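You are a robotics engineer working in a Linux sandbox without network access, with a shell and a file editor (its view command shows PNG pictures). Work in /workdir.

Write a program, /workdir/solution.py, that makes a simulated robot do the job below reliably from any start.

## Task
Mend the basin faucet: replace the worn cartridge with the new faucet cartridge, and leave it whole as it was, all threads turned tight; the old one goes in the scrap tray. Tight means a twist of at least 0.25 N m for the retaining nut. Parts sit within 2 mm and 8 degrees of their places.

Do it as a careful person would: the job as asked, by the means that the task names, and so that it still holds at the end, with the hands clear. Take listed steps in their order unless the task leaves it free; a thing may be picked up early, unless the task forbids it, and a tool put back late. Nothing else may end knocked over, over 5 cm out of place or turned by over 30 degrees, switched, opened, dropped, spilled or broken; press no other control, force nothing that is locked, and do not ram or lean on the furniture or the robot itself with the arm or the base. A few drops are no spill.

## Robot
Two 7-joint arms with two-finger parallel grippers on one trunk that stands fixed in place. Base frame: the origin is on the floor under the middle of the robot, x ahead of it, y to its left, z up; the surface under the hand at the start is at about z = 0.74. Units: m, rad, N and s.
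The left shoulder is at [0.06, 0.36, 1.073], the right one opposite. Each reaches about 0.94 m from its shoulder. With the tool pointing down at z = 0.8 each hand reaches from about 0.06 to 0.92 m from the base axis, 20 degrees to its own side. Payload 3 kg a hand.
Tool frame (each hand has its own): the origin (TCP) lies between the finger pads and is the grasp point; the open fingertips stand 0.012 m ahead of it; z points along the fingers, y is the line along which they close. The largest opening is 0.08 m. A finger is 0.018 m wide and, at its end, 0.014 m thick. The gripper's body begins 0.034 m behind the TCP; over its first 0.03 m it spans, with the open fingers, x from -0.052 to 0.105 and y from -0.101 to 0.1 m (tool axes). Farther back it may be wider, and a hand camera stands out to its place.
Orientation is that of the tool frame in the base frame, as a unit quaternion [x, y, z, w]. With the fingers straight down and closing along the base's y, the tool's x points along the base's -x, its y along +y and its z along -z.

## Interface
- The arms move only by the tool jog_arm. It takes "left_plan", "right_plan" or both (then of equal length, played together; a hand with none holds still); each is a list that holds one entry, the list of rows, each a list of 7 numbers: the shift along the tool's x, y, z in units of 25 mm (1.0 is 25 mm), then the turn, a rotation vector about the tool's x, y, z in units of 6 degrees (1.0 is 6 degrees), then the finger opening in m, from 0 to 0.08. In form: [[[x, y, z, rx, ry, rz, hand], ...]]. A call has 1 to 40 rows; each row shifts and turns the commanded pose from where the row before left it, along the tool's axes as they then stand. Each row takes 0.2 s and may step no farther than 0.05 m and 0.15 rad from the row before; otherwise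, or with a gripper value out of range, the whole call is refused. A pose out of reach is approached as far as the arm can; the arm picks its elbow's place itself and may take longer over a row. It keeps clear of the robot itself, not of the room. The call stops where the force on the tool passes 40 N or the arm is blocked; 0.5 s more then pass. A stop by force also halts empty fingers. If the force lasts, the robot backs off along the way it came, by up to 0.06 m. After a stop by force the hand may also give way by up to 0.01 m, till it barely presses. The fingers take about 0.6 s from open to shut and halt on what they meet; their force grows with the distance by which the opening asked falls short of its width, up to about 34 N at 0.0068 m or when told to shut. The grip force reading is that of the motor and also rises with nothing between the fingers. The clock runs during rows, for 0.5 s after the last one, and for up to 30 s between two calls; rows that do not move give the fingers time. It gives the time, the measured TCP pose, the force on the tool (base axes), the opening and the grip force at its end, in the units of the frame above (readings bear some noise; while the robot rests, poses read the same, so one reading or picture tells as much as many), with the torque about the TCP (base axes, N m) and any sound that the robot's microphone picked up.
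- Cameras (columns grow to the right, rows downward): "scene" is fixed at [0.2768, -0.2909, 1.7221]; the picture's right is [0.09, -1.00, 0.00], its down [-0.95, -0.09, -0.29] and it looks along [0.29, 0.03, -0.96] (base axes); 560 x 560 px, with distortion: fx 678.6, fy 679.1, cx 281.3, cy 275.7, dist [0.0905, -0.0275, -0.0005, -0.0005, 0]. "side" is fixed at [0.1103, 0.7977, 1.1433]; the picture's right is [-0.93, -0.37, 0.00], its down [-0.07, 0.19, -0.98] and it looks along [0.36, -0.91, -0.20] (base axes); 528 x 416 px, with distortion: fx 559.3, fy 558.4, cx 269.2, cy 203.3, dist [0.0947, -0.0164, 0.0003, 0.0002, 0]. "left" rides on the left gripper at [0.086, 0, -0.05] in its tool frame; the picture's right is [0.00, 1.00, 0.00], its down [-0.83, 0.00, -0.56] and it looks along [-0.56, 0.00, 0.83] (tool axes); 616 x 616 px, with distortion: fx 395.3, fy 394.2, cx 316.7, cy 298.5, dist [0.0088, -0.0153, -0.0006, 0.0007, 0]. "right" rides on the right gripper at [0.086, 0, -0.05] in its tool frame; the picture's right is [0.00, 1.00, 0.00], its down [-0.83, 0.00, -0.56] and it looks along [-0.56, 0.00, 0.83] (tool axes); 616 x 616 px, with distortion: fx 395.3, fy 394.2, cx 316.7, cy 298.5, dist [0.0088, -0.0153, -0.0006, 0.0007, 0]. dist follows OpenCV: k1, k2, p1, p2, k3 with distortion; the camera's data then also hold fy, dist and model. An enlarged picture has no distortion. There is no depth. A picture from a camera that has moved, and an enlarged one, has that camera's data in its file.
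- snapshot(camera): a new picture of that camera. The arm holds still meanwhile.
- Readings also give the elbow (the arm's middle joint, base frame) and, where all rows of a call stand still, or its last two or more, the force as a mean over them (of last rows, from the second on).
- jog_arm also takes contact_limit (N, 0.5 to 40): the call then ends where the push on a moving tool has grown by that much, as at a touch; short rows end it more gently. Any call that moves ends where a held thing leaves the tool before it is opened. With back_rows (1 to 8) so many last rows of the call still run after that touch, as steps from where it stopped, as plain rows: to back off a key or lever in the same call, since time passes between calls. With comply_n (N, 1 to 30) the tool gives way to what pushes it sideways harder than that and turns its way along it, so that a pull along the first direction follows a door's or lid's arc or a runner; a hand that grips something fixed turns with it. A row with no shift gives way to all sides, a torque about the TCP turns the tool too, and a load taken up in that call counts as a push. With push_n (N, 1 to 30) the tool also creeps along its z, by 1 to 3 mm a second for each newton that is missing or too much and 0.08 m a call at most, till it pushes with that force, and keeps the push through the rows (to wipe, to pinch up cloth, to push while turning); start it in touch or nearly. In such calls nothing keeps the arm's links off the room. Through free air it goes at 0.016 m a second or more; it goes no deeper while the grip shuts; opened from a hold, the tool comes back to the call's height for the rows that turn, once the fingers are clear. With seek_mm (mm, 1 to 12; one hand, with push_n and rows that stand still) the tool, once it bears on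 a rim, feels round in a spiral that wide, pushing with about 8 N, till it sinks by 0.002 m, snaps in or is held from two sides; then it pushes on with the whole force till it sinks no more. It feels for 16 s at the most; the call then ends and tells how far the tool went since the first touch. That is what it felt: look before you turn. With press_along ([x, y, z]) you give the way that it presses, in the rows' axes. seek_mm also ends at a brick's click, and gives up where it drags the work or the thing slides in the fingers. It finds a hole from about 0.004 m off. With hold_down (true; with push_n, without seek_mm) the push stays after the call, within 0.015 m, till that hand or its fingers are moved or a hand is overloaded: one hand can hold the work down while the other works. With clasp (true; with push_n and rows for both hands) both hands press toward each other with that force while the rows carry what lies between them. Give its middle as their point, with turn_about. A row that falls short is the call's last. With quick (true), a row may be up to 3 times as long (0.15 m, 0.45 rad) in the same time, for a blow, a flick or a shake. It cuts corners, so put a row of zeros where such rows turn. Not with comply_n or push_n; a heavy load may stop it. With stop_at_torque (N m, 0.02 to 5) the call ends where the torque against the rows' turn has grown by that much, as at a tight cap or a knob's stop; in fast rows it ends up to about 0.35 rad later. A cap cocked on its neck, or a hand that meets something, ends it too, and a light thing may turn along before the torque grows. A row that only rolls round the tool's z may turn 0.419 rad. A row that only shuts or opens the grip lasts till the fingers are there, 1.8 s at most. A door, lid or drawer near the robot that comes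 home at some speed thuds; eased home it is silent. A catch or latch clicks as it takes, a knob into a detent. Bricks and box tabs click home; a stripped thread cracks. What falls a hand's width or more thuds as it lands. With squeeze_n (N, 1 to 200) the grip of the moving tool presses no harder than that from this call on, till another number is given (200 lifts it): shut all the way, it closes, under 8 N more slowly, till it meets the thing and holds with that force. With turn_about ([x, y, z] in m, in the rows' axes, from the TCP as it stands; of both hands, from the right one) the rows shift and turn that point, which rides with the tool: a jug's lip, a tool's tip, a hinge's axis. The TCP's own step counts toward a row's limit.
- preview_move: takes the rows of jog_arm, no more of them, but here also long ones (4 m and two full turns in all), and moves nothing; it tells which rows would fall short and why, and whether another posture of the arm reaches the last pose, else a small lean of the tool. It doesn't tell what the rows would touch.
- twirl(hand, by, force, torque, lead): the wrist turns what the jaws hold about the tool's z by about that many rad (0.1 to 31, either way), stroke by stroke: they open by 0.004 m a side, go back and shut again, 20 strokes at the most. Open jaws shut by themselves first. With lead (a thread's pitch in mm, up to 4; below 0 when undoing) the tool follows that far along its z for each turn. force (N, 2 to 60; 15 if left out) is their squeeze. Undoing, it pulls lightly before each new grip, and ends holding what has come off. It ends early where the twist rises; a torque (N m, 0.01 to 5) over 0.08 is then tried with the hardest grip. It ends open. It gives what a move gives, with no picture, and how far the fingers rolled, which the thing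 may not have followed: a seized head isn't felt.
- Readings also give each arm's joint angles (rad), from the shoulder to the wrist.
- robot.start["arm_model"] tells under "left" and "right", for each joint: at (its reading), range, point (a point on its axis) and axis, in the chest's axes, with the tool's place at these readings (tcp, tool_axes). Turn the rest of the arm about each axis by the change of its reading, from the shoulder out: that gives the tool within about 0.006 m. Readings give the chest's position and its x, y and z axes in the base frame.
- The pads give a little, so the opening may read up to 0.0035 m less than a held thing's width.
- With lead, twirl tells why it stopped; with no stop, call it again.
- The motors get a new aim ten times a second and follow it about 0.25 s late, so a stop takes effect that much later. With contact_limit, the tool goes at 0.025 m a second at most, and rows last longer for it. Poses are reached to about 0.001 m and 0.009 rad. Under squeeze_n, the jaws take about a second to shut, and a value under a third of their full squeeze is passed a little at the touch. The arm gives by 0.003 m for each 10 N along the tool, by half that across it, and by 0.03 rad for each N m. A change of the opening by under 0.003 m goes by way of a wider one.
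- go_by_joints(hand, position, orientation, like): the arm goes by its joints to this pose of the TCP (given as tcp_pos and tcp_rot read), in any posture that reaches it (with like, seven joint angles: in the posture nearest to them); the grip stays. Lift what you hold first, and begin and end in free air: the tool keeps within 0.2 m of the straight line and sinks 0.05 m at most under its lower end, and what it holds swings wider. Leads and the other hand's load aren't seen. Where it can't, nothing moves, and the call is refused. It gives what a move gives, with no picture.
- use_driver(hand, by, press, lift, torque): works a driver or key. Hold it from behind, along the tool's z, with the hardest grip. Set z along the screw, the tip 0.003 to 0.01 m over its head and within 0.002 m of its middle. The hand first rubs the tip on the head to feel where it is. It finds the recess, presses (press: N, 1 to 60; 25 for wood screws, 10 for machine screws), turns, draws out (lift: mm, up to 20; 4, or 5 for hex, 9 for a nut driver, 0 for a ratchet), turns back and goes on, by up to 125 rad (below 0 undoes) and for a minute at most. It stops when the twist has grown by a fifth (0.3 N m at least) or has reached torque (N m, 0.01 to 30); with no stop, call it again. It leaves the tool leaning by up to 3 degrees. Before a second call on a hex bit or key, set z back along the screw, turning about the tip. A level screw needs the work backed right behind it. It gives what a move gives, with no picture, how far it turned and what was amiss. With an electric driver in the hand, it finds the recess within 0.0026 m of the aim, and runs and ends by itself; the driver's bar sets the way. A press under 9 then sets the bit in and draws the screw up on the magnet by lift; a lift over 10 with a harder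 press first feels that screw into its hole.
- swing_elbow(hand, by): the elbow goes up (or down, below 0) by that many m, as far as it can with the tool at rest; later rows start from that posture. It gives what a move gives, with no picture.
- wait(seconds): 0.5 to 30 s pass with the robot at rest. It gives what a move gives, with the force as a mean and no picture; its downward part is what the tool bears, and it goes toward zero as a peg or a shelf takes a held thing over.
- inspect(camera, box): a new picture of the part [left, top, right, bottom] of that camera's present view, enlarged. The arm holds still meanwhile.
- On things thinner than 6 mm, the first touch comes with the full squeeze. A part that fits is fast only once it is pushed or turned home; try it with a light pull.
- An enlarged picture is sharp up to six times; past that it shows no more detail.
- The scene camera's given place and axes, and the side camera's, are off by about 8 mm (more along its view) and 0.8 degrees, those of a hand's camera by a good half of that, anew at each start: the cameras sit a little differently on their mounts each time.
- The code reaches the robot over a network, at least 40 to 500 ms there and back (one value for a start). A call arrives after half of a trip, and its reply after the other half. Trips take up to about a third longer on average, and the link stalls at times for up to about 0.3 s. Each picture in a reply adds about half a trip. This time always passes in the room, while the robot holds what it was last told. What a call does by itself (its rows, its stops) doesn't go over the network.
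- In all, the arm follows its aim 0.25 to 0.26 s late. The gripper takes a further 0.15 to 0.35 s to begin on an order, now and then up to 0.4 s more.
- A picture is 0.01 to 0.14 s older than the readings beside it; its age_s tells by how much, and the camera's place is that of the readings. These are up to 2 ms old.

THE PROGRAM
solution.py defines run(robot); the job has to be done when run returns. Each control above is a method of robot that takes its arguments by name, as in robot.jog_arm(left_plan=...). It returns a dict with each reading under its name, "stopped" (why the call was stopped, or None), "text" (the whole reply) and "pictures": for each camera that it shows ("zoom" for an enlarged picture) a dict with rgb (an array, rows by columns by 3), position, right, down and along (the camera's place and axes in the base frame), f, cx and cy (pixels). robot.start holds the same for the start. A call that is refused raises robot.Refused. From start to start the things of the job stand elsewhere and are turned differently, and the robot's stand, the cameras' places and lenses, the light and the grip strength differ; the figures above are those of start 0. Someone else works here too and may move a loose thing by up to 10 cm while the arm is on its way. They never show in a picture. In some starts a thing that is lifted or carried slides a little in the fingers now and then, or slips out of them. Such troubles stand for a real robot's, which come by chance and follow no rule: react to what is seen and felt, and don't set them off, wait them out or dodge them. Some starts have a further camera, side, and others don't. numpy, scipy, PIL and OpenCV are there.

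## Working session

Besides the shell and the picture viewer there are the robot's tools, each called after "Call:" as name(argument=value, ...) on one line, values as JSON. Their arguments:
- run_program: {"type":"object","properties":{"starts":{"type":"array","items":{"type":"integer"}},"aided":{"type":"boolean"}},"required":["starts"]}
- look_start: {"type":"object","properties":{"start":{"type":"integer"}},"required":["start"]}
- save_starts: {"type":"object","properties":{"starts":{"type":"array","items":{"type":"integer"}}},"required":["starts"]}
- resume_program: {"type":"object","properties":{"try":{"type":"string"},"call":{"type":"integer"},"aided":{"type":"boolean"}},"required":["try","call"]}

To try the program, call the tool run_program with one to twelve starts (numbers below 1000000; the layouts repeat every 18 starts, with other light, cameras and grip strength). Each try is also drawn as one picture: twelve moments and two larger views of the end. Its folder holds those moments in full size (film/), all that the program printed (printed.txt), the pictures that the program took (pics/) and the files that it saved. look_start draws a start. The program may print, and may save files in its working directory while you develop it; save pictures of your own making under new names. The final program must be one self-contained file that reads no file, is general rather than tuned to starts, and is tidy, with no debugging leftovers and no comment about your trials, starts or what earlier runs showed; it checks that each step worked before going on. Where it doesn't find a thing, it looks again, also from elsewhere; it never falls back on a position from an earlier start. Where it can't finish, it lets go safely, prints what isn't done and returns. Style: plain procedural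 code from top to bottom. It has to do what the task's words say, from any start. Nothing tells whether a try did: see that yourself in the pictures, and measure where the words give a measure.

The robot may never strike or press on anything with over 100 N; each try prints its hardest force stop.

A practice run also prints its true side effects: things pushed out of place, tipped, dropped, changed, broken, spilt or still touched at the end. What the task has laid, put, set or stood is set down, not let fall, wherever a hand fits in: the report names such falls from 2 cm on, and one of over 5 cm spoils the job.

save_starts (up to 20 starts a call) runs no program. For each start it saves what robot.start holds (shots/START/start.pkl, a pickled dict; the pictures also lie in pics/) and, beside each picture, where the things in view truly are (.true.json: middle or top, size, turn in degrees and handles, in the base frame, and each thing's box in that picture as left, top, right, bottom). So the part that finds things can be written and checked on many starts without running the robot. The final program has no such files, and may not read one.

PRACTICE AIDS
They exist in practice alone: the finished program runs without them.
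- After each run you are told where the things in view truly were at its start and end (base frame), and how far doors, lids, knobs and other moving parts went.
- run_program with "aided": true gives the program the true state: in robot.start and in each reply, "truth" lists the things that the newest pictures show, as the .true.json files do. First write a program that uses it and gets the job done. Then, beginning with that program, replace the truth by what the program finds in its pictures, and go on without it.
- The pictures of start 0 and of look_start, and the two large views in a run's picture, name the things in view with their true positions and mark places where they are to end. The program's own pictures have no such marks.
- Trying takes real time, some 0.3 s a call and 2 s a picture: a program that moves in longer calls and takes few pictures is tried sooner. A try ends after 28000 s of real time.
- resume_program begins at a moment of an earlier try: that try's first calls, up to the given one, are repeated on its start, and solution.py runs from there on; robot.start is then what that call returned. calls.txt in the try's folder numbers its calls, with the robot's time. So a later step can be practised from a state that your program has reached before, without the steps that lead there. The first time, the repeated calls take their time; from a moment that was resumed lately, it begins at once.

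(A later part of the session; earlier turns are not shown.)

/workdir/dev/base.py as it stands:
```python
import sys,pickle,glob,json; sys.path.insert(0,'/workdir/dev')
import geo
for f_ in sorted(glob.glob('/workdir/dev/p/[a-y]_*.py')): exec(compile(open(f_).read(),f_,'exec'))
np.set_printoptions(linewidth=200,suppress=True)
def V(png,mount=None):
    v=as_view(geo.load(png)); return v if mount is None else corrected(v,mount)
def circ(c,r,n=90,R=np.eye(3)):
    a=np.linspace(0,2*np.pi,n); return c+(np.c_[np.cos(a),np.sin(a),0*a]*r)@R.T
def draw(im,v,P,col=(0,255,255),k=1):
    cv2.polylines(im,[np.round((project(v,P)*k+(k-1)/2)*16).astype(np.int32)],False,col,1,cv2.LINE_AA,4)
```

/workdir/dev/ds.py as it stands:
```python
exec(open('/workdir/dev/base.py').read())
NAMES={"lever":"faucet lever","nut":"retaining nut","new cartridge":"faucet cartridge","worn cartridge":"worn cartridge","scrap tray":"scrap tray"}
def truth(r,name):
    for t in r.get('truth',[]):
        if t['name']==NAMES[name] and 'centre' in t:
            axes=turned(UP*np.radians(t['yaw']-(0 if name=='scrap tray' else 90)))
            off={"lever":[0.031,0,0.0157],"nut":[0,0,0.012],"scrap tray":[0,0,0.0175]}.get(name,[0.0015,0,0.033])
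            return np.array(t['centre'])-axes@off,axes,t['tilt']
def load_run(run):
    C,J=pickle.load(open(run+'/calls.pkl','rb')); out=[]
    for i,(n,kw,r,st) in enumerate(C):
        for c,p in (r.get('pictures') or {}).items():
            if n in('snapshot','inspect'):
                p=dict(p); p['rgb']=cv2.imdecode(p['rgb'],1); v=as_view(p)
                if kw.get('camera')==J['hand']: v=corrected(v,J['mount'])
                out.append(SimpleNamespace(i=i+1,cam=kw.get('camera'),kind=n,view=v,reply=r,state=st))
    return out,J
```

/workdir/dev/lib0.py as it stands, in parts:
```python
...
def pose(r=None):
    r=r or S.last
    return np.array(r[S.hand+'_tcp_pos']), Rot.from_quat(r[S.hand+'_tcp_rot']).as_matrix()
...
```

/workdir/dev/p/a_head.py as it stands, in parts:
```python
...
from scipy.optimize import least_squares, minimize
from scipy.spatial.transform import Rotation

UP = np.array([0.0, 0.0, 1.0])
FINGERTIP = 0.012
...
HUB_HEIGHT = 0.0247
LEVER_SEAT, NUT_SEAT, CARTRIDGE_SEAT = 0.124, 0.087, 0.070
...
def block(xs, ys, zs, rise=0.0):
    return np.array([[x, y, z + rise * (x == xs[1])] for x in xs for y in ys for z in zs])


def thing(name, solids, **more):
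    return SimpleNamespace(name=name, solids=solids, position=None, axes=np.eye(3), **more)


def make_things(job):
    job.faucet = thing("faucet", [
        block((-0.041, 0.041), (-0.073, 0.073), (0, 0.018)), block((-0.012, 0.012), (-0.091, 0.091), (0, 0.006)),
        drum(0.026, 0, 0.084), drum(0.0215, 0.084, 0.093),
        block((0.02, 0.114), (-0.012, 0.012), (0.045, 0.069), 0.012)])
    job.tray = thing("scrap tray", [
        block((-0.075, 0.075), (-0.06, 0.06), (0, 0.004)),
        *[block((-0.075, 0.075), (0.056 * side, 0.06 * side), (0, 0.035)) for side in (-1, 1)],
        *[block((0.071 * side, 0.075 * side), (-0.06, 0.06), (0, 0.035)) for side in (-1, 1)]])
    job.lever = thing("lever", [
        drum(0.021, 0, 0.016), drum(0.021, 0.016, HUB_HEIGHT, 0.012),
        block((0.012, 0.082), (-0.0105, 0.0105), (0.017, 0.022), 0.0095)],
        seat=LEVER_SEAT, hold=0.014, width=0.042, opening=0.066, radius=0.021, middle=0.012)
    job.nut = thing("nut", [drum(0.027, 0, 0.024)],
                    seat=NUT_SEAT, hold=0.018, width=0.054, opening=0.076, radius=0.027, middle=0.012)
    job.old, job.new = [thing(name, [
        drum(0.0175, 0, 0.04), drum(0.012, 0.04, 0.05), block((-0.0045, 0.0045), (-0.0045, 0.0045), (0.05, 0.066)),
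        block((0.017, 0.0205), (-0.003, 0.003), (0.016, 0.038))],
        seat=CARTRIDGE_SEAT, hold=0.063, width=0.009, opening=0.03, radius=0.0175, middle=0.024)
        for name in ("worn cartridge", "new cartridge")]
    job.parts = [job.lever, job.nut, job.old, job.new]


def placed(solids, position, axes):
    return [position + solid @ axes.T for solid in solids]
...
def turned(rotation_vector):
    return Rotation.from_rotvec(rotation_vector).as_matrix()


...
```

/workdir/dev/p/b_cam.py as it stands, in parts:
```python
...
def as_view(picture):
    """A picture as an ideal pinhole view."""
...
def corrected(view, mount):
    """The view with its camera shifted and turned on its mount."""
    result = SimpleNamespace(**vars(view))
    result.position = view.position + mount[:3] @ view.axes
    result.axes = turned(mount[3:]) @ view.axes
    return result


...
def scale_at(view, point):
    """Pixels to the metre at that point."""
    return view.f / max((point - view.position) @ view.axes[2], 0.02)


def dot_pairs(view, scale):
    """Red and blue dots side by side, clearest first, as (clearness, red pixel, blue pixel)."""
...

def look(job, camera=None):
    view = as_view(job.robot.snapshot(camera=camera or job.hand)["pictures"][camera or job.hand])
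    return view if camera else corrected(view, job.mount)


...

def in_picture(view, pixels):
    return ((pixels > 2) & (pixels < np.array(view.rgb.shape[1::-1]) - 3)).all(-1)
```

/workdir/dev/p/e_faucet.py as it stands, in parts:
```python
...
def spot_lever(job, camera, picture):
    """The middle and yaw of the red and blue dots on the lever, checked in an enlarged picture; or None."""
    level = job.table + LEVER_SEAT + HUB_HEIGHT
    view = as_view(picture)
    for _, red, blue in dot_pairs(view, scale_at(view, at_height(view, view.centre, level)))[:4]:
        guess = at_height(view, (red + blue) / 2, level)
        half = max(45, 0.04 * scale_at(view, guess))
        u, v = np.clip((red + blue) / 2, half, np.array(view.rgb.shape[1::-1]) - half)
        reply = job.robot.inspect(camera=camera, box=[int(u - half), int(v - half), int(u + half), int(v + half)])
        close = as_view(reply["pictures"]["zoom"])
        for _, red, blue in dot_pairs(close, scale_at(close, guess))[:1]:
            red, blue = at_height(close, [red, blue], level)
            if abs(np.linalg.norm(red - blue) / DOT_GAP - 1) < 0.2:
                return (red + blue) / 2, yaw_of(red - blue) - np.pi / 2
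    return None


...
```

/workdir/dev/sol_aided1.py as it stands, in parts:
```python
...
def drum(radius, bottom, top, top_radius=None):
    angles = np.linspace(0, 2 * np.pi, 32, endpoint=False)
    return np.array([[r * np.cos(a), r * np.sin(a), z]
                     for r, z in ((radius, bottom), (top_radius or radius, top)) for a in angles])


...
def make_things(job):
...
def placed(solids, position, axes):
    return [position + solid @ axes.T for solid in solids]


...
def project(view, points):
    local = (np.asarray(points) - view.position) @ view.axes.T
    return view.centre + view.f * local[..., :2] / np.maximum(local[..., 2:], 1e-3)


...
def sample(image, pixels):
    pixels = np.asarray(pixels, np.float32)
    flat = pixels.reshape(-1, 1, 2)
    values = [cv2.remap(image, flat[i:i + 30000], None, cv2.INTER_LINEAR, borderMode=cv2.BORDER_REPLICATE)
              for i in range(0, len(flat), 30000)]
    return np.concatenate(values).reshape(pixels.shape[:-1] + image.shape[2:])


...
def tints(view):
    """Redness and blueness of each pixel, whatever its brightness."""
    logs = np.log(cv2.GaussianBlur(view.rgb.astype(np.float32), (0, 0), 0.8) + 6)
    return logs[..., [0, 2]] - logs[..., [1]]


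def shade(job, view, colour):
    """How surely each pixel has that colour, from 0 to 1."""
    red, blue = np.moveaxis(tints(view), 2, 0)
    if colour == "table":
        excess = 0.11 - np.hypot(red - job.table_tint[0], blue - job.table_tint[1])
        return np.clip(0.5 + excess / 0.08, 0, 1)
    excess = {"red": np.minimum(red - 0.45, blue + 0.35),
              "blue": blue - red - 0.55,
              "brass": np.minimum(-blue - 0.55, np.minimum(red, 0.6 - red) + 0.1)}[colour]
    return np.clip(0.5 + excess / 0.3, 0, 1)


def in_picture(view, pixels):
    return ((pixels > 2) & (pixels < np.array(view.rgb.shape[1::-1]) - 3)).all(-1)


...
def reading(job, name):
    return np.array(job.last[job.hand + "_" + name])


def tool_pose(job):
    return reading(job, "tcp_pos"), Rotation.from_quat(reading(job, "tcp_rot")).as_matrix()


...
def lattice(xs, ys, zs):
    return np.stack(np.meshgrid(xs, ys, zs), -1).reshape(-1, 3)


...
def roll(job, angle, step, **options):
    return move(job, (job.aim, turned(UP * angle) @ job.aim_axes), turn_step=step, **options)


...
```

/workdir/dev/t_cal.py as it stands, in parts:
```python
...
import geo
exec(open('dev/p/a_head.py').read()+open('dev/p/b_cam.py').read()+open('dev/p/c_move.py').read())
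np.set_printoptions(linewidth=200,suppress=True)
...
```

View /tmp/m.png

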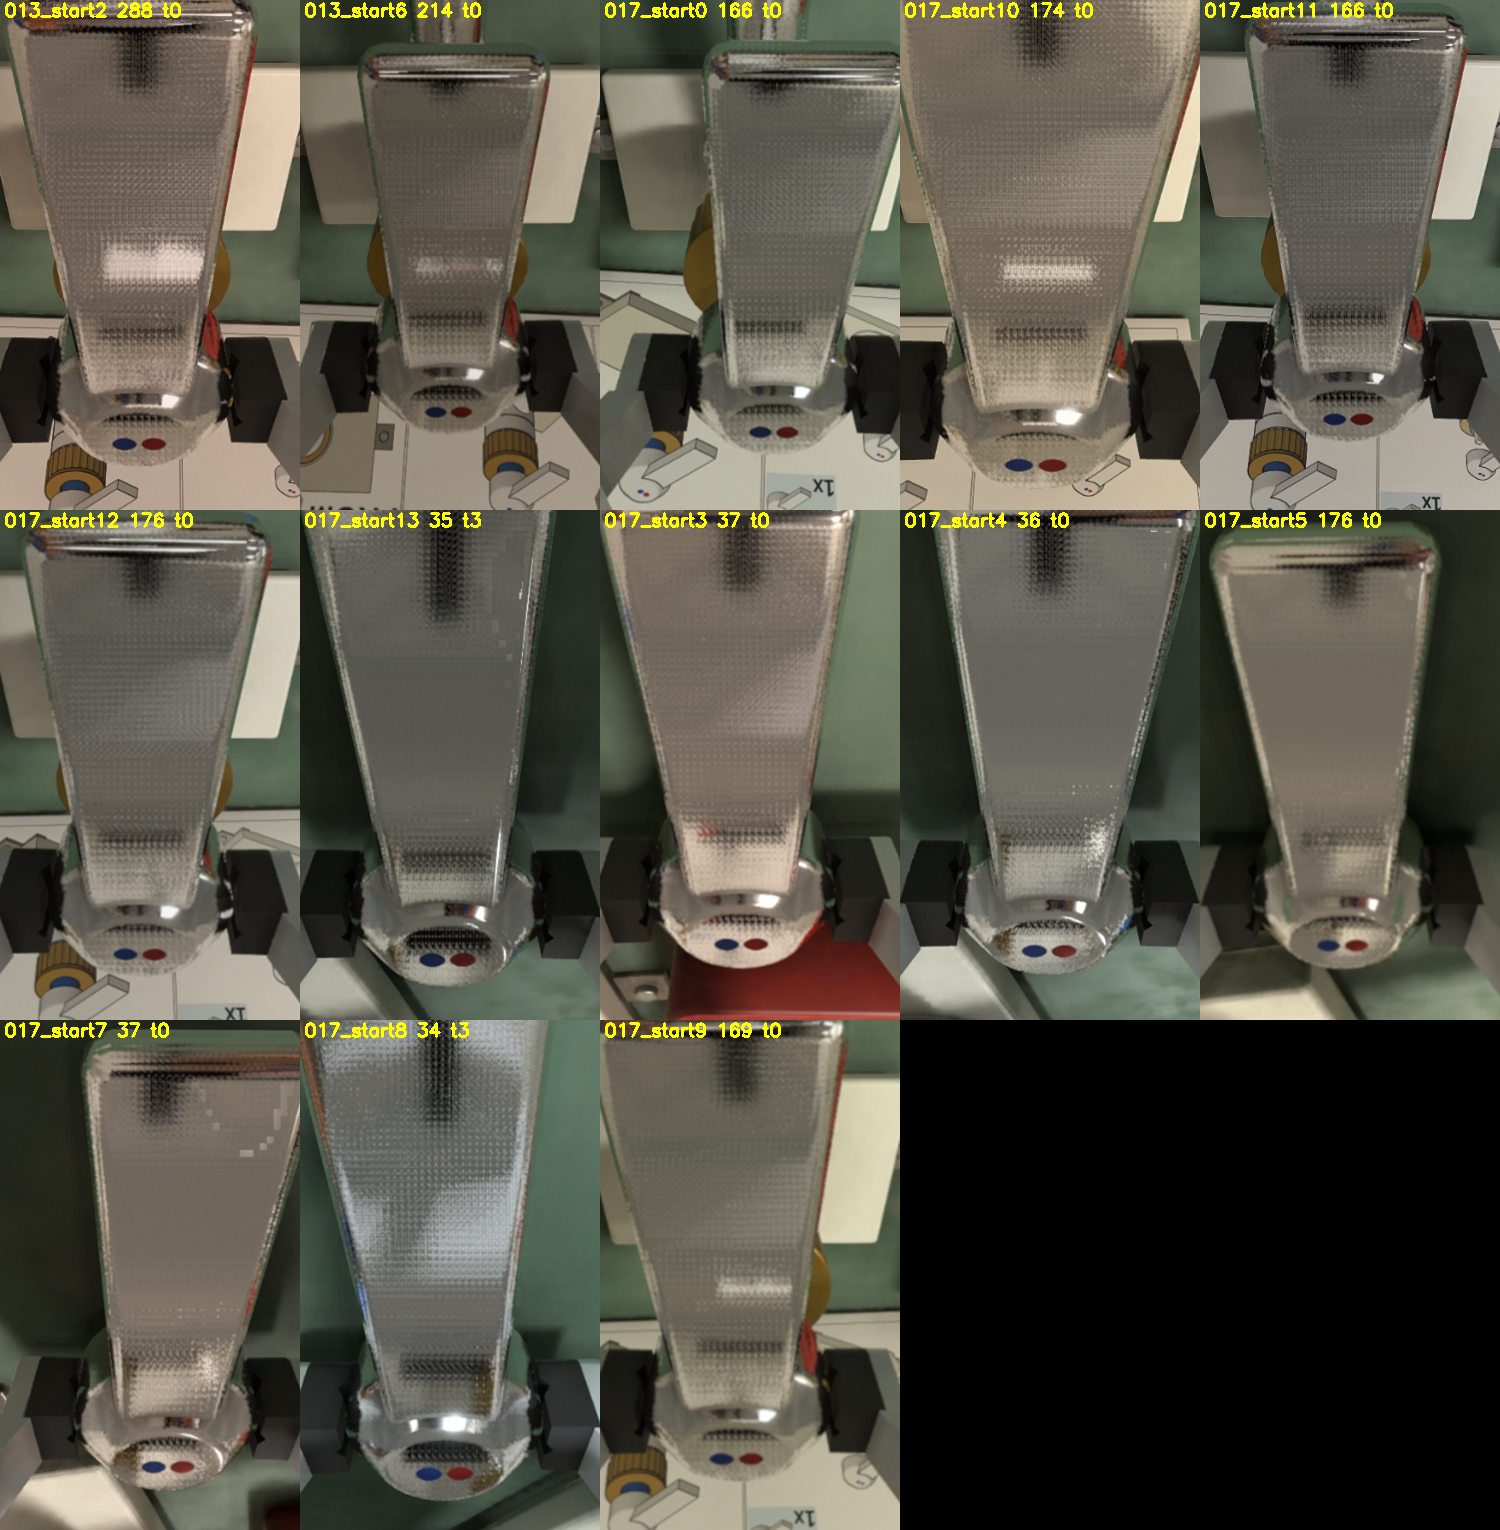

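```bash
cd /workdir; cat > /tmp/a.py <<'E'
exec(open('/workdir/dev/ds.py').read())
import matplotlib; matplotlib.use('Agg'); import matplotlib.pyplot as plt
job=SimpleNamespace(); make_things(job)
runs=sorted(glob.glob('runs/013_*')+glob.glob('runs/017_*'))
fig,ax=plt.subplots(3,5,figsize=(20,12)); ax=ax.ravel()
for a,run in zip(ax,runs):
    S,J=load_run(run); a.set_title(run[5:]); a.set_xlim(-2.2,2); a.set_ylim(-2,1.5); a.grid()
    for s in S:
        if s.i<20 or s.cam!=J['hand']: continue
        T=tints(s.view)
        for part,sol,c in ((job.tray,job.tray.solids,'r'),(job.nut,[drum(.025,0.002,.023)],'y'),(job.new,[drum(.016,0.002,.03)],'b'),(job.old,[drum(.016,0.002,.03)],'k')):
            t=truth(s.reply,part.name)
            if t is None or (t[0][2]>0.76 and s.state['held']!=part.name): continue
            if part is job.tray and s.i>26: continue
            m=np.zeros(T.shape[:2],np.uint8)
            for q in placed(sol,t[0],t[1]):
                if ((q-s.view.position)@s.view.axes[2]).min()>0.02: cv2.fillConvexPoly(m,cv2.convexHull(np.int32(project(s.view,q))),1)
            v=T[cv2.erode(m,np.ones((5,5)))>0]
            if len(v)>300: v=v[np.random.choice(len(v),150)]; a.plot(v[:,0],v[:,1],c+'.',ms=1.5)
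    a.plot(*J['table_tint'],'g*',ms=15)
plt.tight_layout(); plt.savefig('/tmp/m.png',dpi=75)
E
python3 /tmp/a.py
```

```text
Traceback (most recent call last):
  File "/tmp/a.py", line 2, in <module>
    import matplotlib; matplotlib.use('Agg'); import matplotlib.pyplot as plt
    ^^^^^^^^^^^^^^^^^
ModuleNotFoundError: No module named 'matplotlib'
```

View /tmp/m.png

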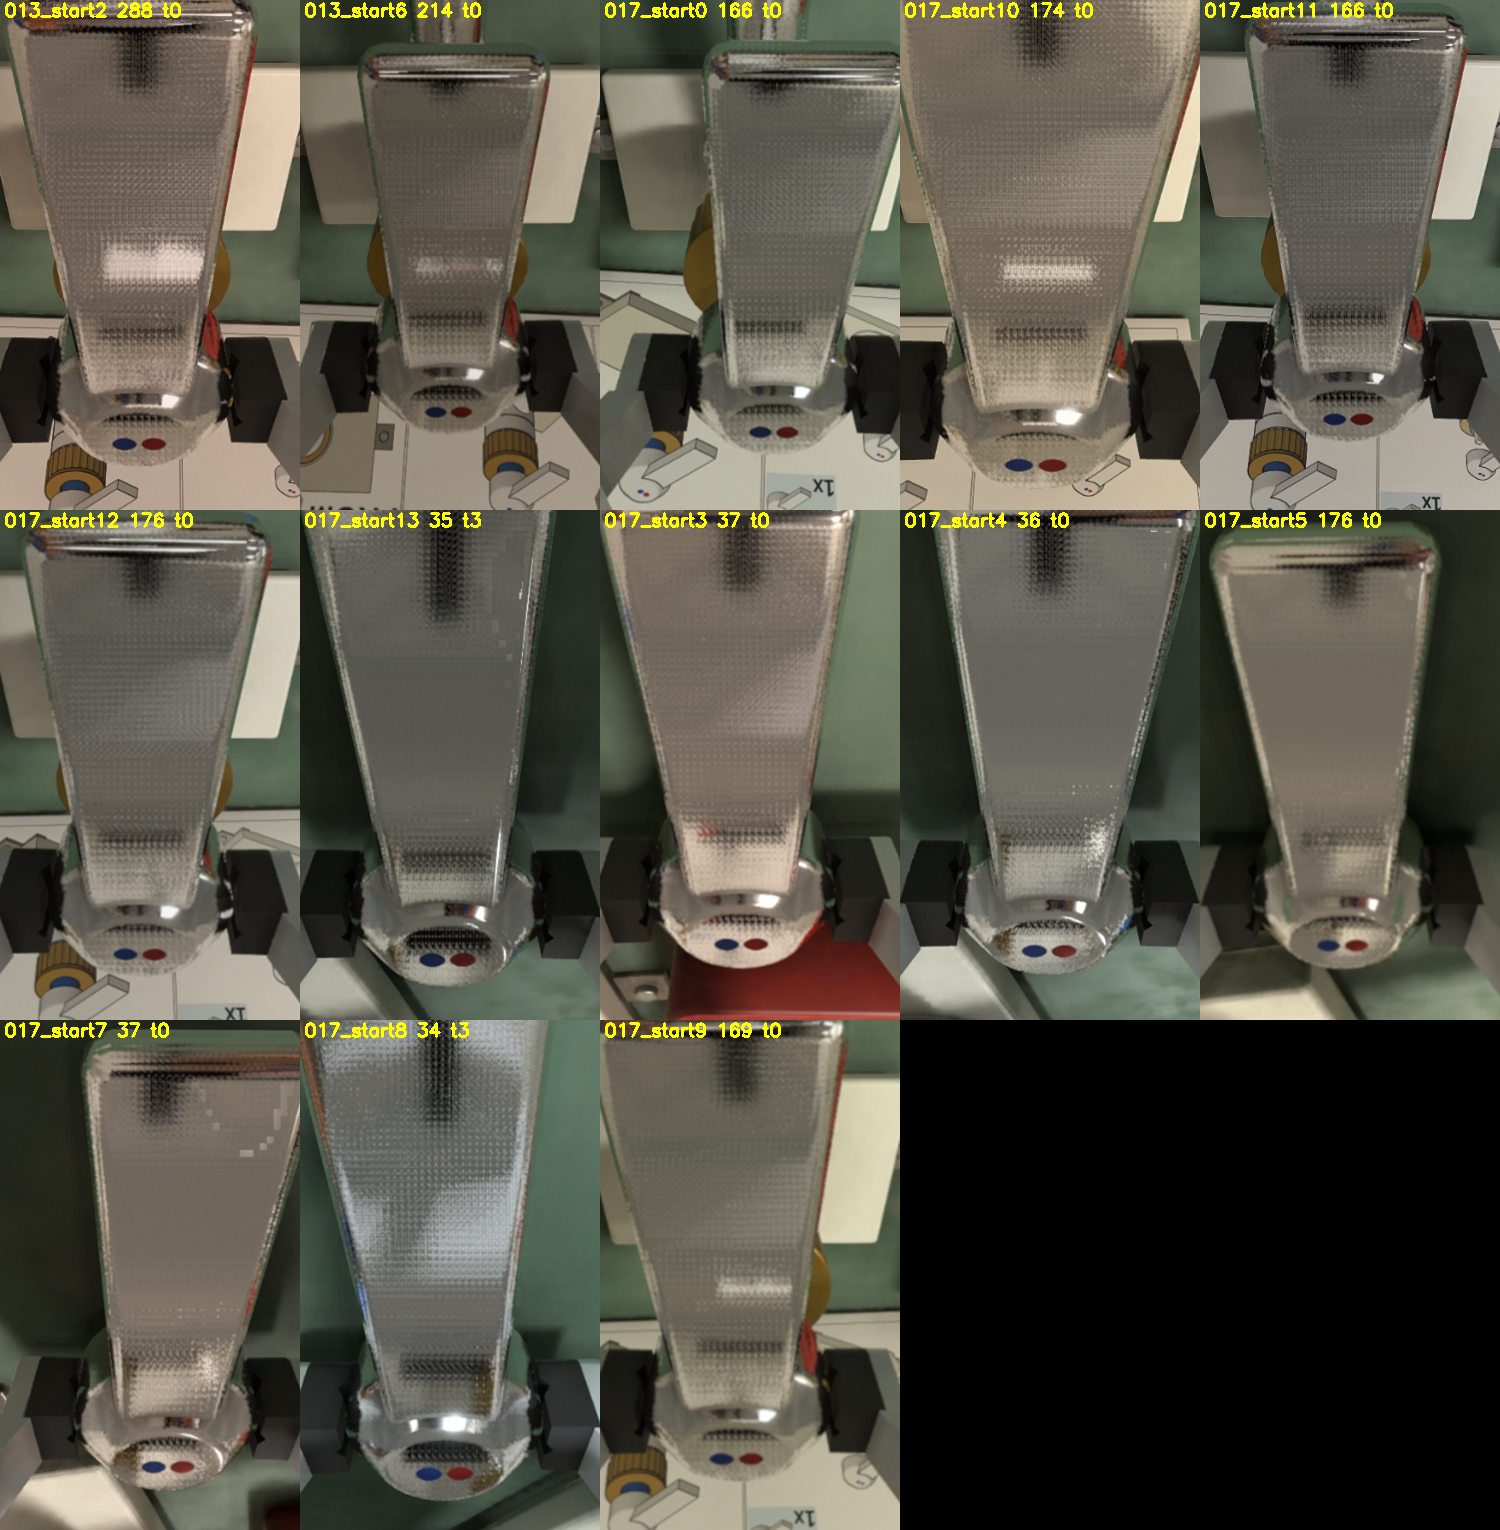

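```bash
cd /workdir; cat > /tmp/a.py <<'E'
exec(open('/workdir/dev/ds.py').read())
job=SimpleNamespace(); make_things(job)
runs=sorted(glob.glob('runs/013_*')+glob.glob('runs/017_*'))
im=np.full((800,900,3),255,np.uint8); P=lambda v:(int(450+v[0]*200),int(380-v[1]*200))
for g in np.arange(-2,2.1,.5):
    cv2.line(im,P((g,-3)),P((g,3)),(200,200,200),1+(g==0)); cv2.line(im,P((-3,g)),P((3,g)),(200,200,200),1+(g==0))
for run in runs:
    S,J=load_run(run); tt=J['table_tint']; print(run,tt.round(2))
    for s in S:
        if s.i<20 or s.cam!=J['hand']: continue
        T=tints(s.view)-tt
        for part,sol,c in ((job.tray,job.tray.solids,(0,0,255)),(job.nut,[drum(.025,0.002,.023)],(0,190,220)),(job.new,[drum(.016,0.002,.03)],(255,0,0)),(job.old,[drum(.016,0.002,.03)],(0,0,0)),(job.faucet,None,(255,0,255))):
            if sol is None:
                if s.i>24: continue
                pts=J['faucet'].position+(lattice([-.03,.03],np.linspace(.04,.065,5),[.018]))@J['faucet'].axes.T
                px=project(s.view,pts); px=px[in_picture(s.view,px)]
                if len(px):
                  for w in sample(T,px): cv2.circle(im,P(w),2,c,-1)
                continue
            t=truth(s.reply,part.name)
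            if t is None or (t[0][2]>0.76 and s.state['held']!=part.name): continue
            if part is job.tray and s.i>26: continue
            m=np.zeros(T.shape[:2],np.uint8)
            for q in placed(sol,t[0],t[1]):
                if ((q-s.view.position)@s.view.axes[2]).min()>0.02: cv2.fillConvexPoly(m,cv2.convexHull(np.int32(project(s.view,q))),1)
            v=T[cv2.erode(m,np.ones((5,5)))>0]
            if len(v)>3000:
                for w in v[np.random.choice(len(v),80)]: cv2.circle(im,P(w),0,c,-1)
cv2.imwrite('/tmp/m.png',im)
E
python3 /tmp/a.py
```

```text
runs/013_start2 [-0.07 -0.23]
runs/013_start6 [-0.12 -0.23]
runs/017_start0 [-0.16 -0.21]
runs/017_start1 [-0.15 -0.19]
runs/017_start10 [-0.1  -0.26]
runs/017_start11 [-0.16 -0.18]
runs/017_start12 [-0.15 -0.2 ]
runs/017_start13 [-0.17 -0.18]
runs/017_start3 [-0.09 -0.22]
runs/017_start4 [-0.17 -0.17]
runs/017_start5 [-0.12 -0.25]
runs/017_start7 [-0.05 -0.2 ]
runs/017_start8 [-0.2  -0.15]
runs/017_start9 [-0.15 -0.26]
```

View /tmp/m.png

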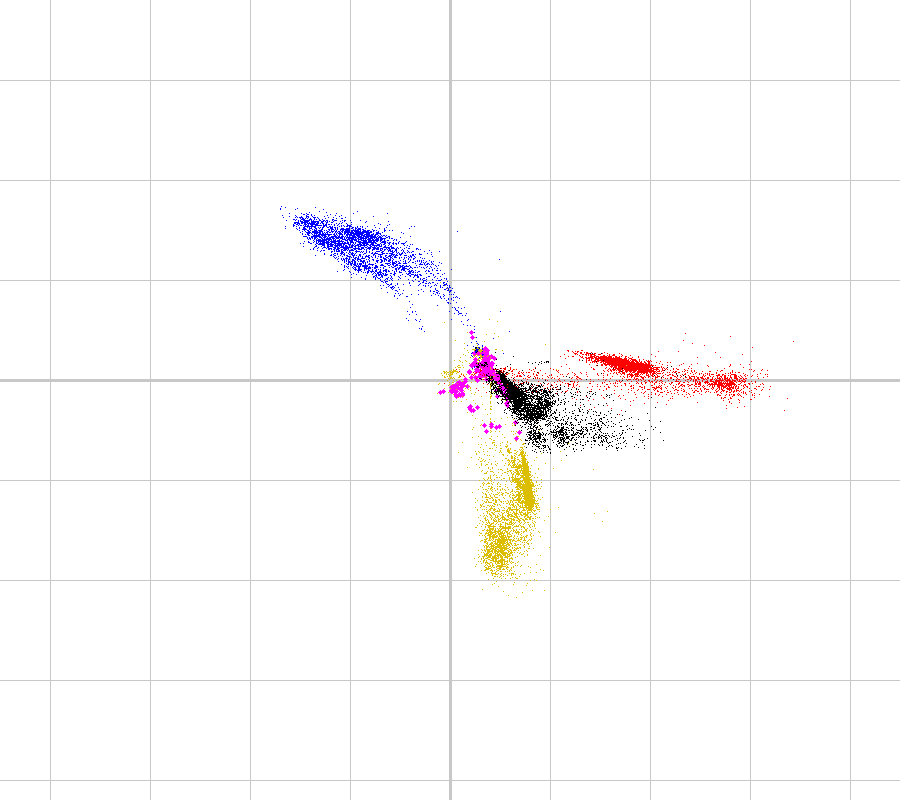

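```bash
cd /workdir; python3 - <<'E'
s=open('dev/p/b_cam.py').read()
old=s[s.index('def look('):s.index('def in_picture')]
new='''def look(job, point=None, reach=0.06):
    """A view through the working hand's camera; with a point, an enlarged one of what lies round it."""
    view = corrected(as_view(job.robot.snapshot(camera=job.hand)["pictures"][job.hand]), job.mount)
    if point is not None:
        view = corrected(enlarge(job, job.hand, view, point, reach), job.mount)
    half = reading(job, "grip_width") / 2
    fingers = [block((-x, x), (side * (half + inner), side * (half + outer)), zs) for side in (-1, 1)
               for x, inner, outer, zs in ((0.0105, 0, 0.017, (-0.034, 0.0135)), (0.016, 0.005, 0.045, (-0.05, -0.008)))]
    view.fingers = placed(fingers, *tool_pose(job))
    return view


def enlarge(job, camera, view, point, reach):
    size = np.array(view.rgb.shape[1::-1])
    half = int(np.clip(reach * scale_at(view, point), 45, size.min() // 2))
    u, v = np.clip(project(view, point), half, size - half).astype(int).tolist()
    return as_view(job.robot.inspect(camera=camera, box=[u - half, v - half, u + half, v + half])["pictures"]["zoom"])


def tints(view):
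    """Redness and blueness of each pixel, whatever its brightness."""
    logs = np.log(cv2.GaussianBlur(view.rgb.astype(np.float32), (0, 0), 0.8) + 6)
    return logs[..., [0, 2]] - logs[..., [1]]


def shade(job, view, colour):
    """How surely each pixel has that colour, from 0 to 1."""
    red, blue = np.moveaxis(tints(view) - job.table_tint, 2, 0)
    excess = {"table": [(0.11 - np.hypot(red, blue)) * 3],
              "red": [red - 0.52, blue + 0.16],
              "blue": [(blue - 0.6 * red - 0.42) / 2],
              "brass": [-blue - 0.3, red + 0.05, 0.62 - red],
              "brown": [red - blue - 0.27, (blue + 0.38) * 3, (0.25 - 0.35 * red - blue) * 2]}[colour]
    return np.float32(np.clip(0.5 + np.min(excess, axis=0) / 0.24, 0, 1))


'''
s=s.replace(old,new); open('dev/p/b_cam.py','w').write(s)
s=open('dev/p/e_faucet.py').read()
old=s[s.index('        half = max(45'):s.index('        for _, red, blue in dot_pairs(close')]
s=s.replace(old,'        close = enlarge(job, camera, view, guess, 0.04)\n'); open('dev/p/e_faucet.py','w').write(s)
s=open('dev/p/a_head.py').read()
old=s[s.index('    job.tray = thing'):s.index('    job.parts =')]
new='''    job.tray = thing("scrap tray", [
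        block((-0.075, 0.075), (-0.06, 0.06), (0, 0.004)),
        *[block((-0.075, 0.075), (0.056 * side, 0.06 * side), (0, 0.035)) for side in (-1, 1)],
        *[block((0.071 * side, 0.075 * side), (-0.06, 0.06), (0, 0.035)) for side in (-1, 1)]],
        colour="red", outline=[block((-0.075, 0.075), (-0.06, 0.06), (0, 0.035))], pale=[], middle=0.02, radius=0.07)
    job.lever = thing("lever", [
        drum(0.021, 0, 0.016), drum(0.021, 0.016, HUB_HEIGHT, 0.012),
        block((0.012, 0.082), (-0.0105, 0.0105), (0.017, 0.022), 0.0095)],
        seat=LEVER_SEAT, hold=0.014, width=0.042, opening=0.066, radius=0.021, middle=0.012)
    ring = [drum(0.027, 0, 0.024)]
    job.nut = thing("nut", ring, colour="brass", outline=ring, pale=[],
                    seat=NUT_SEAT, hold=0.018, width=0.054, opening=0.076, radius=0.027, middle=0.012)
    body = [drum(0.0175, 0, 0.04), drum(0.012, 0.04, 0.05), block((0.015, 0.0205), (-0.003, 0.003), (0.016, 0.038))]
    stem = [block((-0.0045, 0.0045), (-0.0045, 0.0045), (0.05, 0.066))]
    job.old, job.new = [thing(name, body + stem, colour=colour, outline=outline, pale=pale, seat=CARTRIDGE_SEAT,
                              hold=0.063, width=0.009, opening=0.03, radius=0.0175, middle=0.024)
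                        for name, colour, outline, pale in (("worn cartridge", "brown", body + stem, []),
                                                            ("new cartridge", "blue", body, stem))]
'''
s=s.replace(old,new).replace("from scipy.spatial.transform import Rotation\n","from scipy.spatial.transform import Rotation\nfrom scipy.special import expit\n"); open('dev/p/a_head.py','w').write(s)
E
cat > dev/p/f_find.py <<'E'


# ---------------------------------------------------------------- telling where a thing is

def depth_inside(view, solids, pixels):
    """By how many pixels each pixel lies inside the outline of the solids."""
    depth = np.full(len(pixels), -1e4)
    for solid in solids:
        corners = project(view, solid)
        corners = corners[cv2.convexHull(np.float32(corners), returnPoints=False)[:, 0]]
        normals = (np.roll(corners, -1, axis=0) - corners)[:, ::-1] * [-1, 1]
        normals /= np.linalg.norm(normals, axis=1, keepdims=True) + 1e-9
        depth = np.maximum(depth, (pixels @ normals.T - (corners * normals).sum(1)).min(1))
    return depth


def outline_depth(view, item, pose, pixels):
    return np.minimum(depth_inside(view, placed(item.outline, *pose), pixels),
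                      -depth_inside(view, placed(item.pale, *pose), pixels))


def pixels_round(view, item, pose, margin, stride):
    corners = project(view, np.vstack(placed(item.solids, *pose)))
    low, high = np.maximum(corners.min(0) - margin, -200), np.minimum(corners.max(0) + margin, 900)
    return lattice(np.arange(low[0], high[0], stride), np.arange(low[1], high[1], stride), [0])[:, :2]


def visible(view, screens, pixels):
    return in_picture(view, pixels) & (depth_inside(view, screens, pixels) < -2)


def fit_pose(view, mask, screens, item, pose, frame, doubt, blurs):
    """Moves the pose till the thing's outline lies on the mask's. Doubt tells how far it may be off
    along and about the frame's axes; the blurs, in m, go from coarse to fine; screens may hide it."""
    doubt = np.array(doubt, float)
    pivot = pose[0] + pose[1][:, 2] * getattr(item, "hold", 0)

    def moved(x):
        change = doubt.copy()
        change[doubt > 0] *= x
        turn = turned(frame @ change[3:])
        return pivot + frame @ change[:3] + turn @ (pose[0] - pivot), turn @ pose[1]

    x = np.zeros((doubt > 0).sum())
    for blur in blurs:
        soft = max(blur * scale_at(view, pivot), 0.7)
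        pixels = pixels_round(view, item, moved(x), 4 * soft, soft)
        pixels = pixels[np.abs(outline_depth(view, item, moved(x), pixels)) < 4 * soft]
        pixels = pixels[visible(view, screens, pixels)]
        if len(pixels) < 30:
            break
        seen = sample(mask, pixels)
        weight = 30 * soft / scale_at(view, pivot) / 0.0003 / np.sqrt(len(pixels))
        x = least_squares(lambda x: np.r_[weight * (expit(outline_depth(view, item, moved(x), pixels) / soft) - seen), x],
                          x + 10, diff_step=None, max_nfev=12, xtol=1e-3).x if False else least_squares(
            lambda x: np.r_[weight * (expit(outline_depth(view, item, moved(x), pixels) / soft) - seen), x],
            x, method="lm", max_nfev=60, xtol=1e-3, ftol=1e-4).x
    return moved(x)


def agreement(view, mask, screens, item, pose):
    """How well the thing in this pose explains the mask, from 0 to 1, and what share of it is in sight."""
    scale = scale_at(view, pose[0])
    pixels = pixels_round(view, item, pose, 0.008 * scale, max(1, item.radius * scale / 40))
    depth, shown = outline_depth(view, item, pose, pixels), visible(view, screens, pixels)
    inside, seen = (depth > 0) & shown, (sample(mask, pixels) > 0.5) & shown & (depth > -0.008 * scale)
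    return (inside & seen).sum() / max((inside | seen).sum(), 1), inside.sum() / max((depth > 0).sum(), 1)
E
cat >> dev/ds.py <<'E'
def job_of(J,s):
    job=SimpleNamespace(**J); fa=J['faucet']; make_things(job); job.faucet=fa; job.last=s.state['last']; job.held=None
    job.robot=SimpleNamespace(snapshot=lambda camera:None)
    half = reading(job, "grip_width") / 2
    fingers = [block((-x, x), (side * (half + inner), side * (half + outer)), zs) for side in (-1, 1)
               for x, inner, outer, zs in ((0.0105, 0, 0.017, (-0.034, 0.0135)), (0.016, 0.005, 0.045, (-0.05, -0.008)))]
    s.view.fingers = placed(fingers, *tool_pose(job))
    return job
def part_of(job,name): return [p for p in job.parts+[job.tray] if p.name==name][0]
def show(view,mask,solids,screens=(),k=1):
    im=view.rgb[:,:,::-1].copy(); im=np.uint8(255*(im/255.)**0.7)
    if mask is not None:
        cs,_=cv2.findContours(np.uint8(mask>0.5),cv2.RETR_LIST,cv2.CHAIN_APPROX_NONE); cv2.drawContours(im,cs,-1,(255,0,255),1)
    for sol,col in ((solids,(0,255,255)),(screens,(255,255,0))):
        for q in sol: cv2.polylines(im,[cv2.convexHull(np.int32(project(view,q)*16))],True,col,1,cv2.LINE_AA,4)
    return im
def sheet(ims,cols,path='/tmp/m.png'):
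    ims=list(ims)
    while len(ims)%cols: ims.append(ims[0]*0)
    cv2.imwrite(path,np.vstack([np.hstack(ims[i:i+cols]) for i in range(0,len(ims),cols)]))
E
cat > /tmp/a.py <<'E'
exec(open('/workdir/dev/ds.py').read())
import time
ims=[]
for run in sorted(glob.glob('runs/013_*')+glob.glob('runs/017_*')):
    S,J=load_run(run)
    for s in S:
        if s.state['held'] not in sys.argv[1:] or s.cam!=J['hand']: continue
        job=job_of(J,s); part=part_of(job,s.state['held']); t=truth(s.reply,part.name)
        p,a=tool_pose(job); mask=shade(job,s.view,part.colour)
        ih=s.state['in_hand']; pose=(p+a@ih[0]+a@[0.002,0,0],a@ih[1])
        t0=time.time()
        f=fit_pose(s.view,mask,s.view.fingers,part,pose,a,[.01,.002,.02,0,.2,0],[.002,.0007,.0003])
        g=fit_pose(s.view,mask,s.view.fingers,part,(np.r_[f[0][:2],t[0][2]],t[1]),a,[.01,.002,0,0,0,0],[.0007,.0003])
        print(run[5:],s.i,'z%.3f'%t[0][2],'free',(a.T@(f[0]-t[0])*1000).round(1),'pitch %.1f'%np.degrees(np.arcsin(f[1][:,2]@a[:,0])),'(%d)'%t[2],'fixed',(a.T@(g[0]-t[0])*1000).round(1)[:2],'agree %.2f %.2f'%agreement(s.view,mask,s.view.fingers,part,f),'%.1fs'%(time.time()-t0))
        if len(ims)<8 and t[0][2]>0.8 and s.i>100: 
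            u,v=project(s.view,f[0]+UP*part.middle).astype(int); ims.append(show(s.view,mask,placed(part.solids,*f),s.view.fingers)[max(0,min(v-190,236)):,max(u-180,0):][:380,:360])
sheet(ims,4)
E
python3 /tmp/a.py "new cartridge"
```

```text
013_start2 122 z0.740 free [-0.7  0.3 -0.4] pitch 0.3 (0) fixed [-0.9  0.3] agree 0.99 0.79 0.4s
013_start2 125 z0.841 free [-2.1 -0.1  2.5] pitch -1.6 (0) fixed [-1.1 -0.1] agree 0.96 0.87 0.4s
013_start6 120 z0.740 free [-0.8  0.6 -1.1] pitch 0.6 (1) fixed [-1.4  0.6] agree 0.99 0.78 0.4s
013_start6 123 z0.843 free [-5.  -0.6  3.1] pitch 0.8 (0) fixed [-2.5 -0.3] agree 0.89 0.79 0.5s
017_start0 105 z0.740 free [-0.4 -0.   0.1] pitch -0.2 (0) fixed [-0.4 -0. ] agree 0.99 0.78 0.6s
017_start0 108 z0.845 free [-2.1 -0.   2.6] pitch -1.5 (0) fixed [-0.8 -0. ] agree 0.99 0.79 0.5s
017_start10 107 z0.740 free [-0.7  1.  -0.2] pitch 0.5 (0) fixed [-0.7  1. ] agree 0.99 0.79 0.5s
017_start10 110 z0.845 free [-3.2 -0.7  1.5] pitch 1.4 (0) fixed [-1.6 -0.5] agree 0.94 0.78 0.3s
017_start11 102 z0.740 free [-0.5  0.4  0.4] pitch 0.0 (0) fixed [-0.3  0.4] agree 0.98 0.81 0.4s
017_start11 105 z0.846 free [-4.1 -0.5  2.3] pitch 1.7 (0) fixed [-1.9 -0.5] agree 0.90 0.81 0.4s
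017_start12 110 z0.740 free [-1.3  0.3  0.1] pitch -0.2 (1) fixed [-1.2  0.3] agree 0.98 0.78 0.4s
017_start12 113 z0.843 free [-2.7 -0.   2.6] pitch -1.0 (0) fixed [-1.3 -0.2] agree 0.98 0.79 0.4s
017_start13 105 z0.740 free [-1.8 -0.3  0.5] pitch -0.6 (0) fixed [-1.8 -0.3] agree 0.99 0.78 0.4s
017_start13 108 z0.844 free [-3.3 -0.1  2.1] pitch -1.7 (1) fixed [-2.3 -0.2] agree 0.99 0.80 0.4s
017_start3 103 z0.740 free [-0.5 -0.3  0.1] pitch 0.1 (0) fixed [-0.4 -0.3] agree 0.99 0.79 0.4s
017_start4 104 z0.740 free [-1.3  0.4 -0.7] pitch 0.7 (0) fixed [-1.6  0.5] agree 0.99 0.78 0.5s
017_start4 107 z0.841 free [-6.8 -0.3  4.4] pitch 2.0 (0) fixed [-2.6 -0.3] agree 0.84 0.85 0.5s
017_start5 111 z0.740 free [-0.9  0.4 -0.5] pitch 0.1 (1) fixed [-1.1  0.4] agree 0.98 0.82 0.4s
017_start5 114 z0.846 free [-2.2  0.5  3. ] pitch -2.4 (1) fixed [-1.   0.6] agree 0.98 0.84 0.3s
017_start7 104 z0.740 free [-0.1 -0.7 -0.5] pitch 0.4 (1) fixed [-0.3 -0.7] agree 0.98 0.83 0.3s
017_start8 102 z0.740 free [-0.7  0.1 -0.1] pitch 0.6 (0) fixed [-0.6  0.1] agree 0.98 0.80 0.3s
017_start8 105 z0.834 free [-4.9  0.2  6.9] pitch -1.7 (1) fixed [-0.4  0.3] agree 0.85 0.96 0.4s
017_start9 106 z0.740 free [-2.1 -0.9  2.3] pitch -2.0 (1) fixed [-1.3 -0.9] agree 0.98 0.80 0.3s
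017_start9 109 z0.843 free [-3.1 -0.   1.8] pitch -1.5 (1) fixed [-2.4 -0.1] agree 0.98 0.79 0.3s
```

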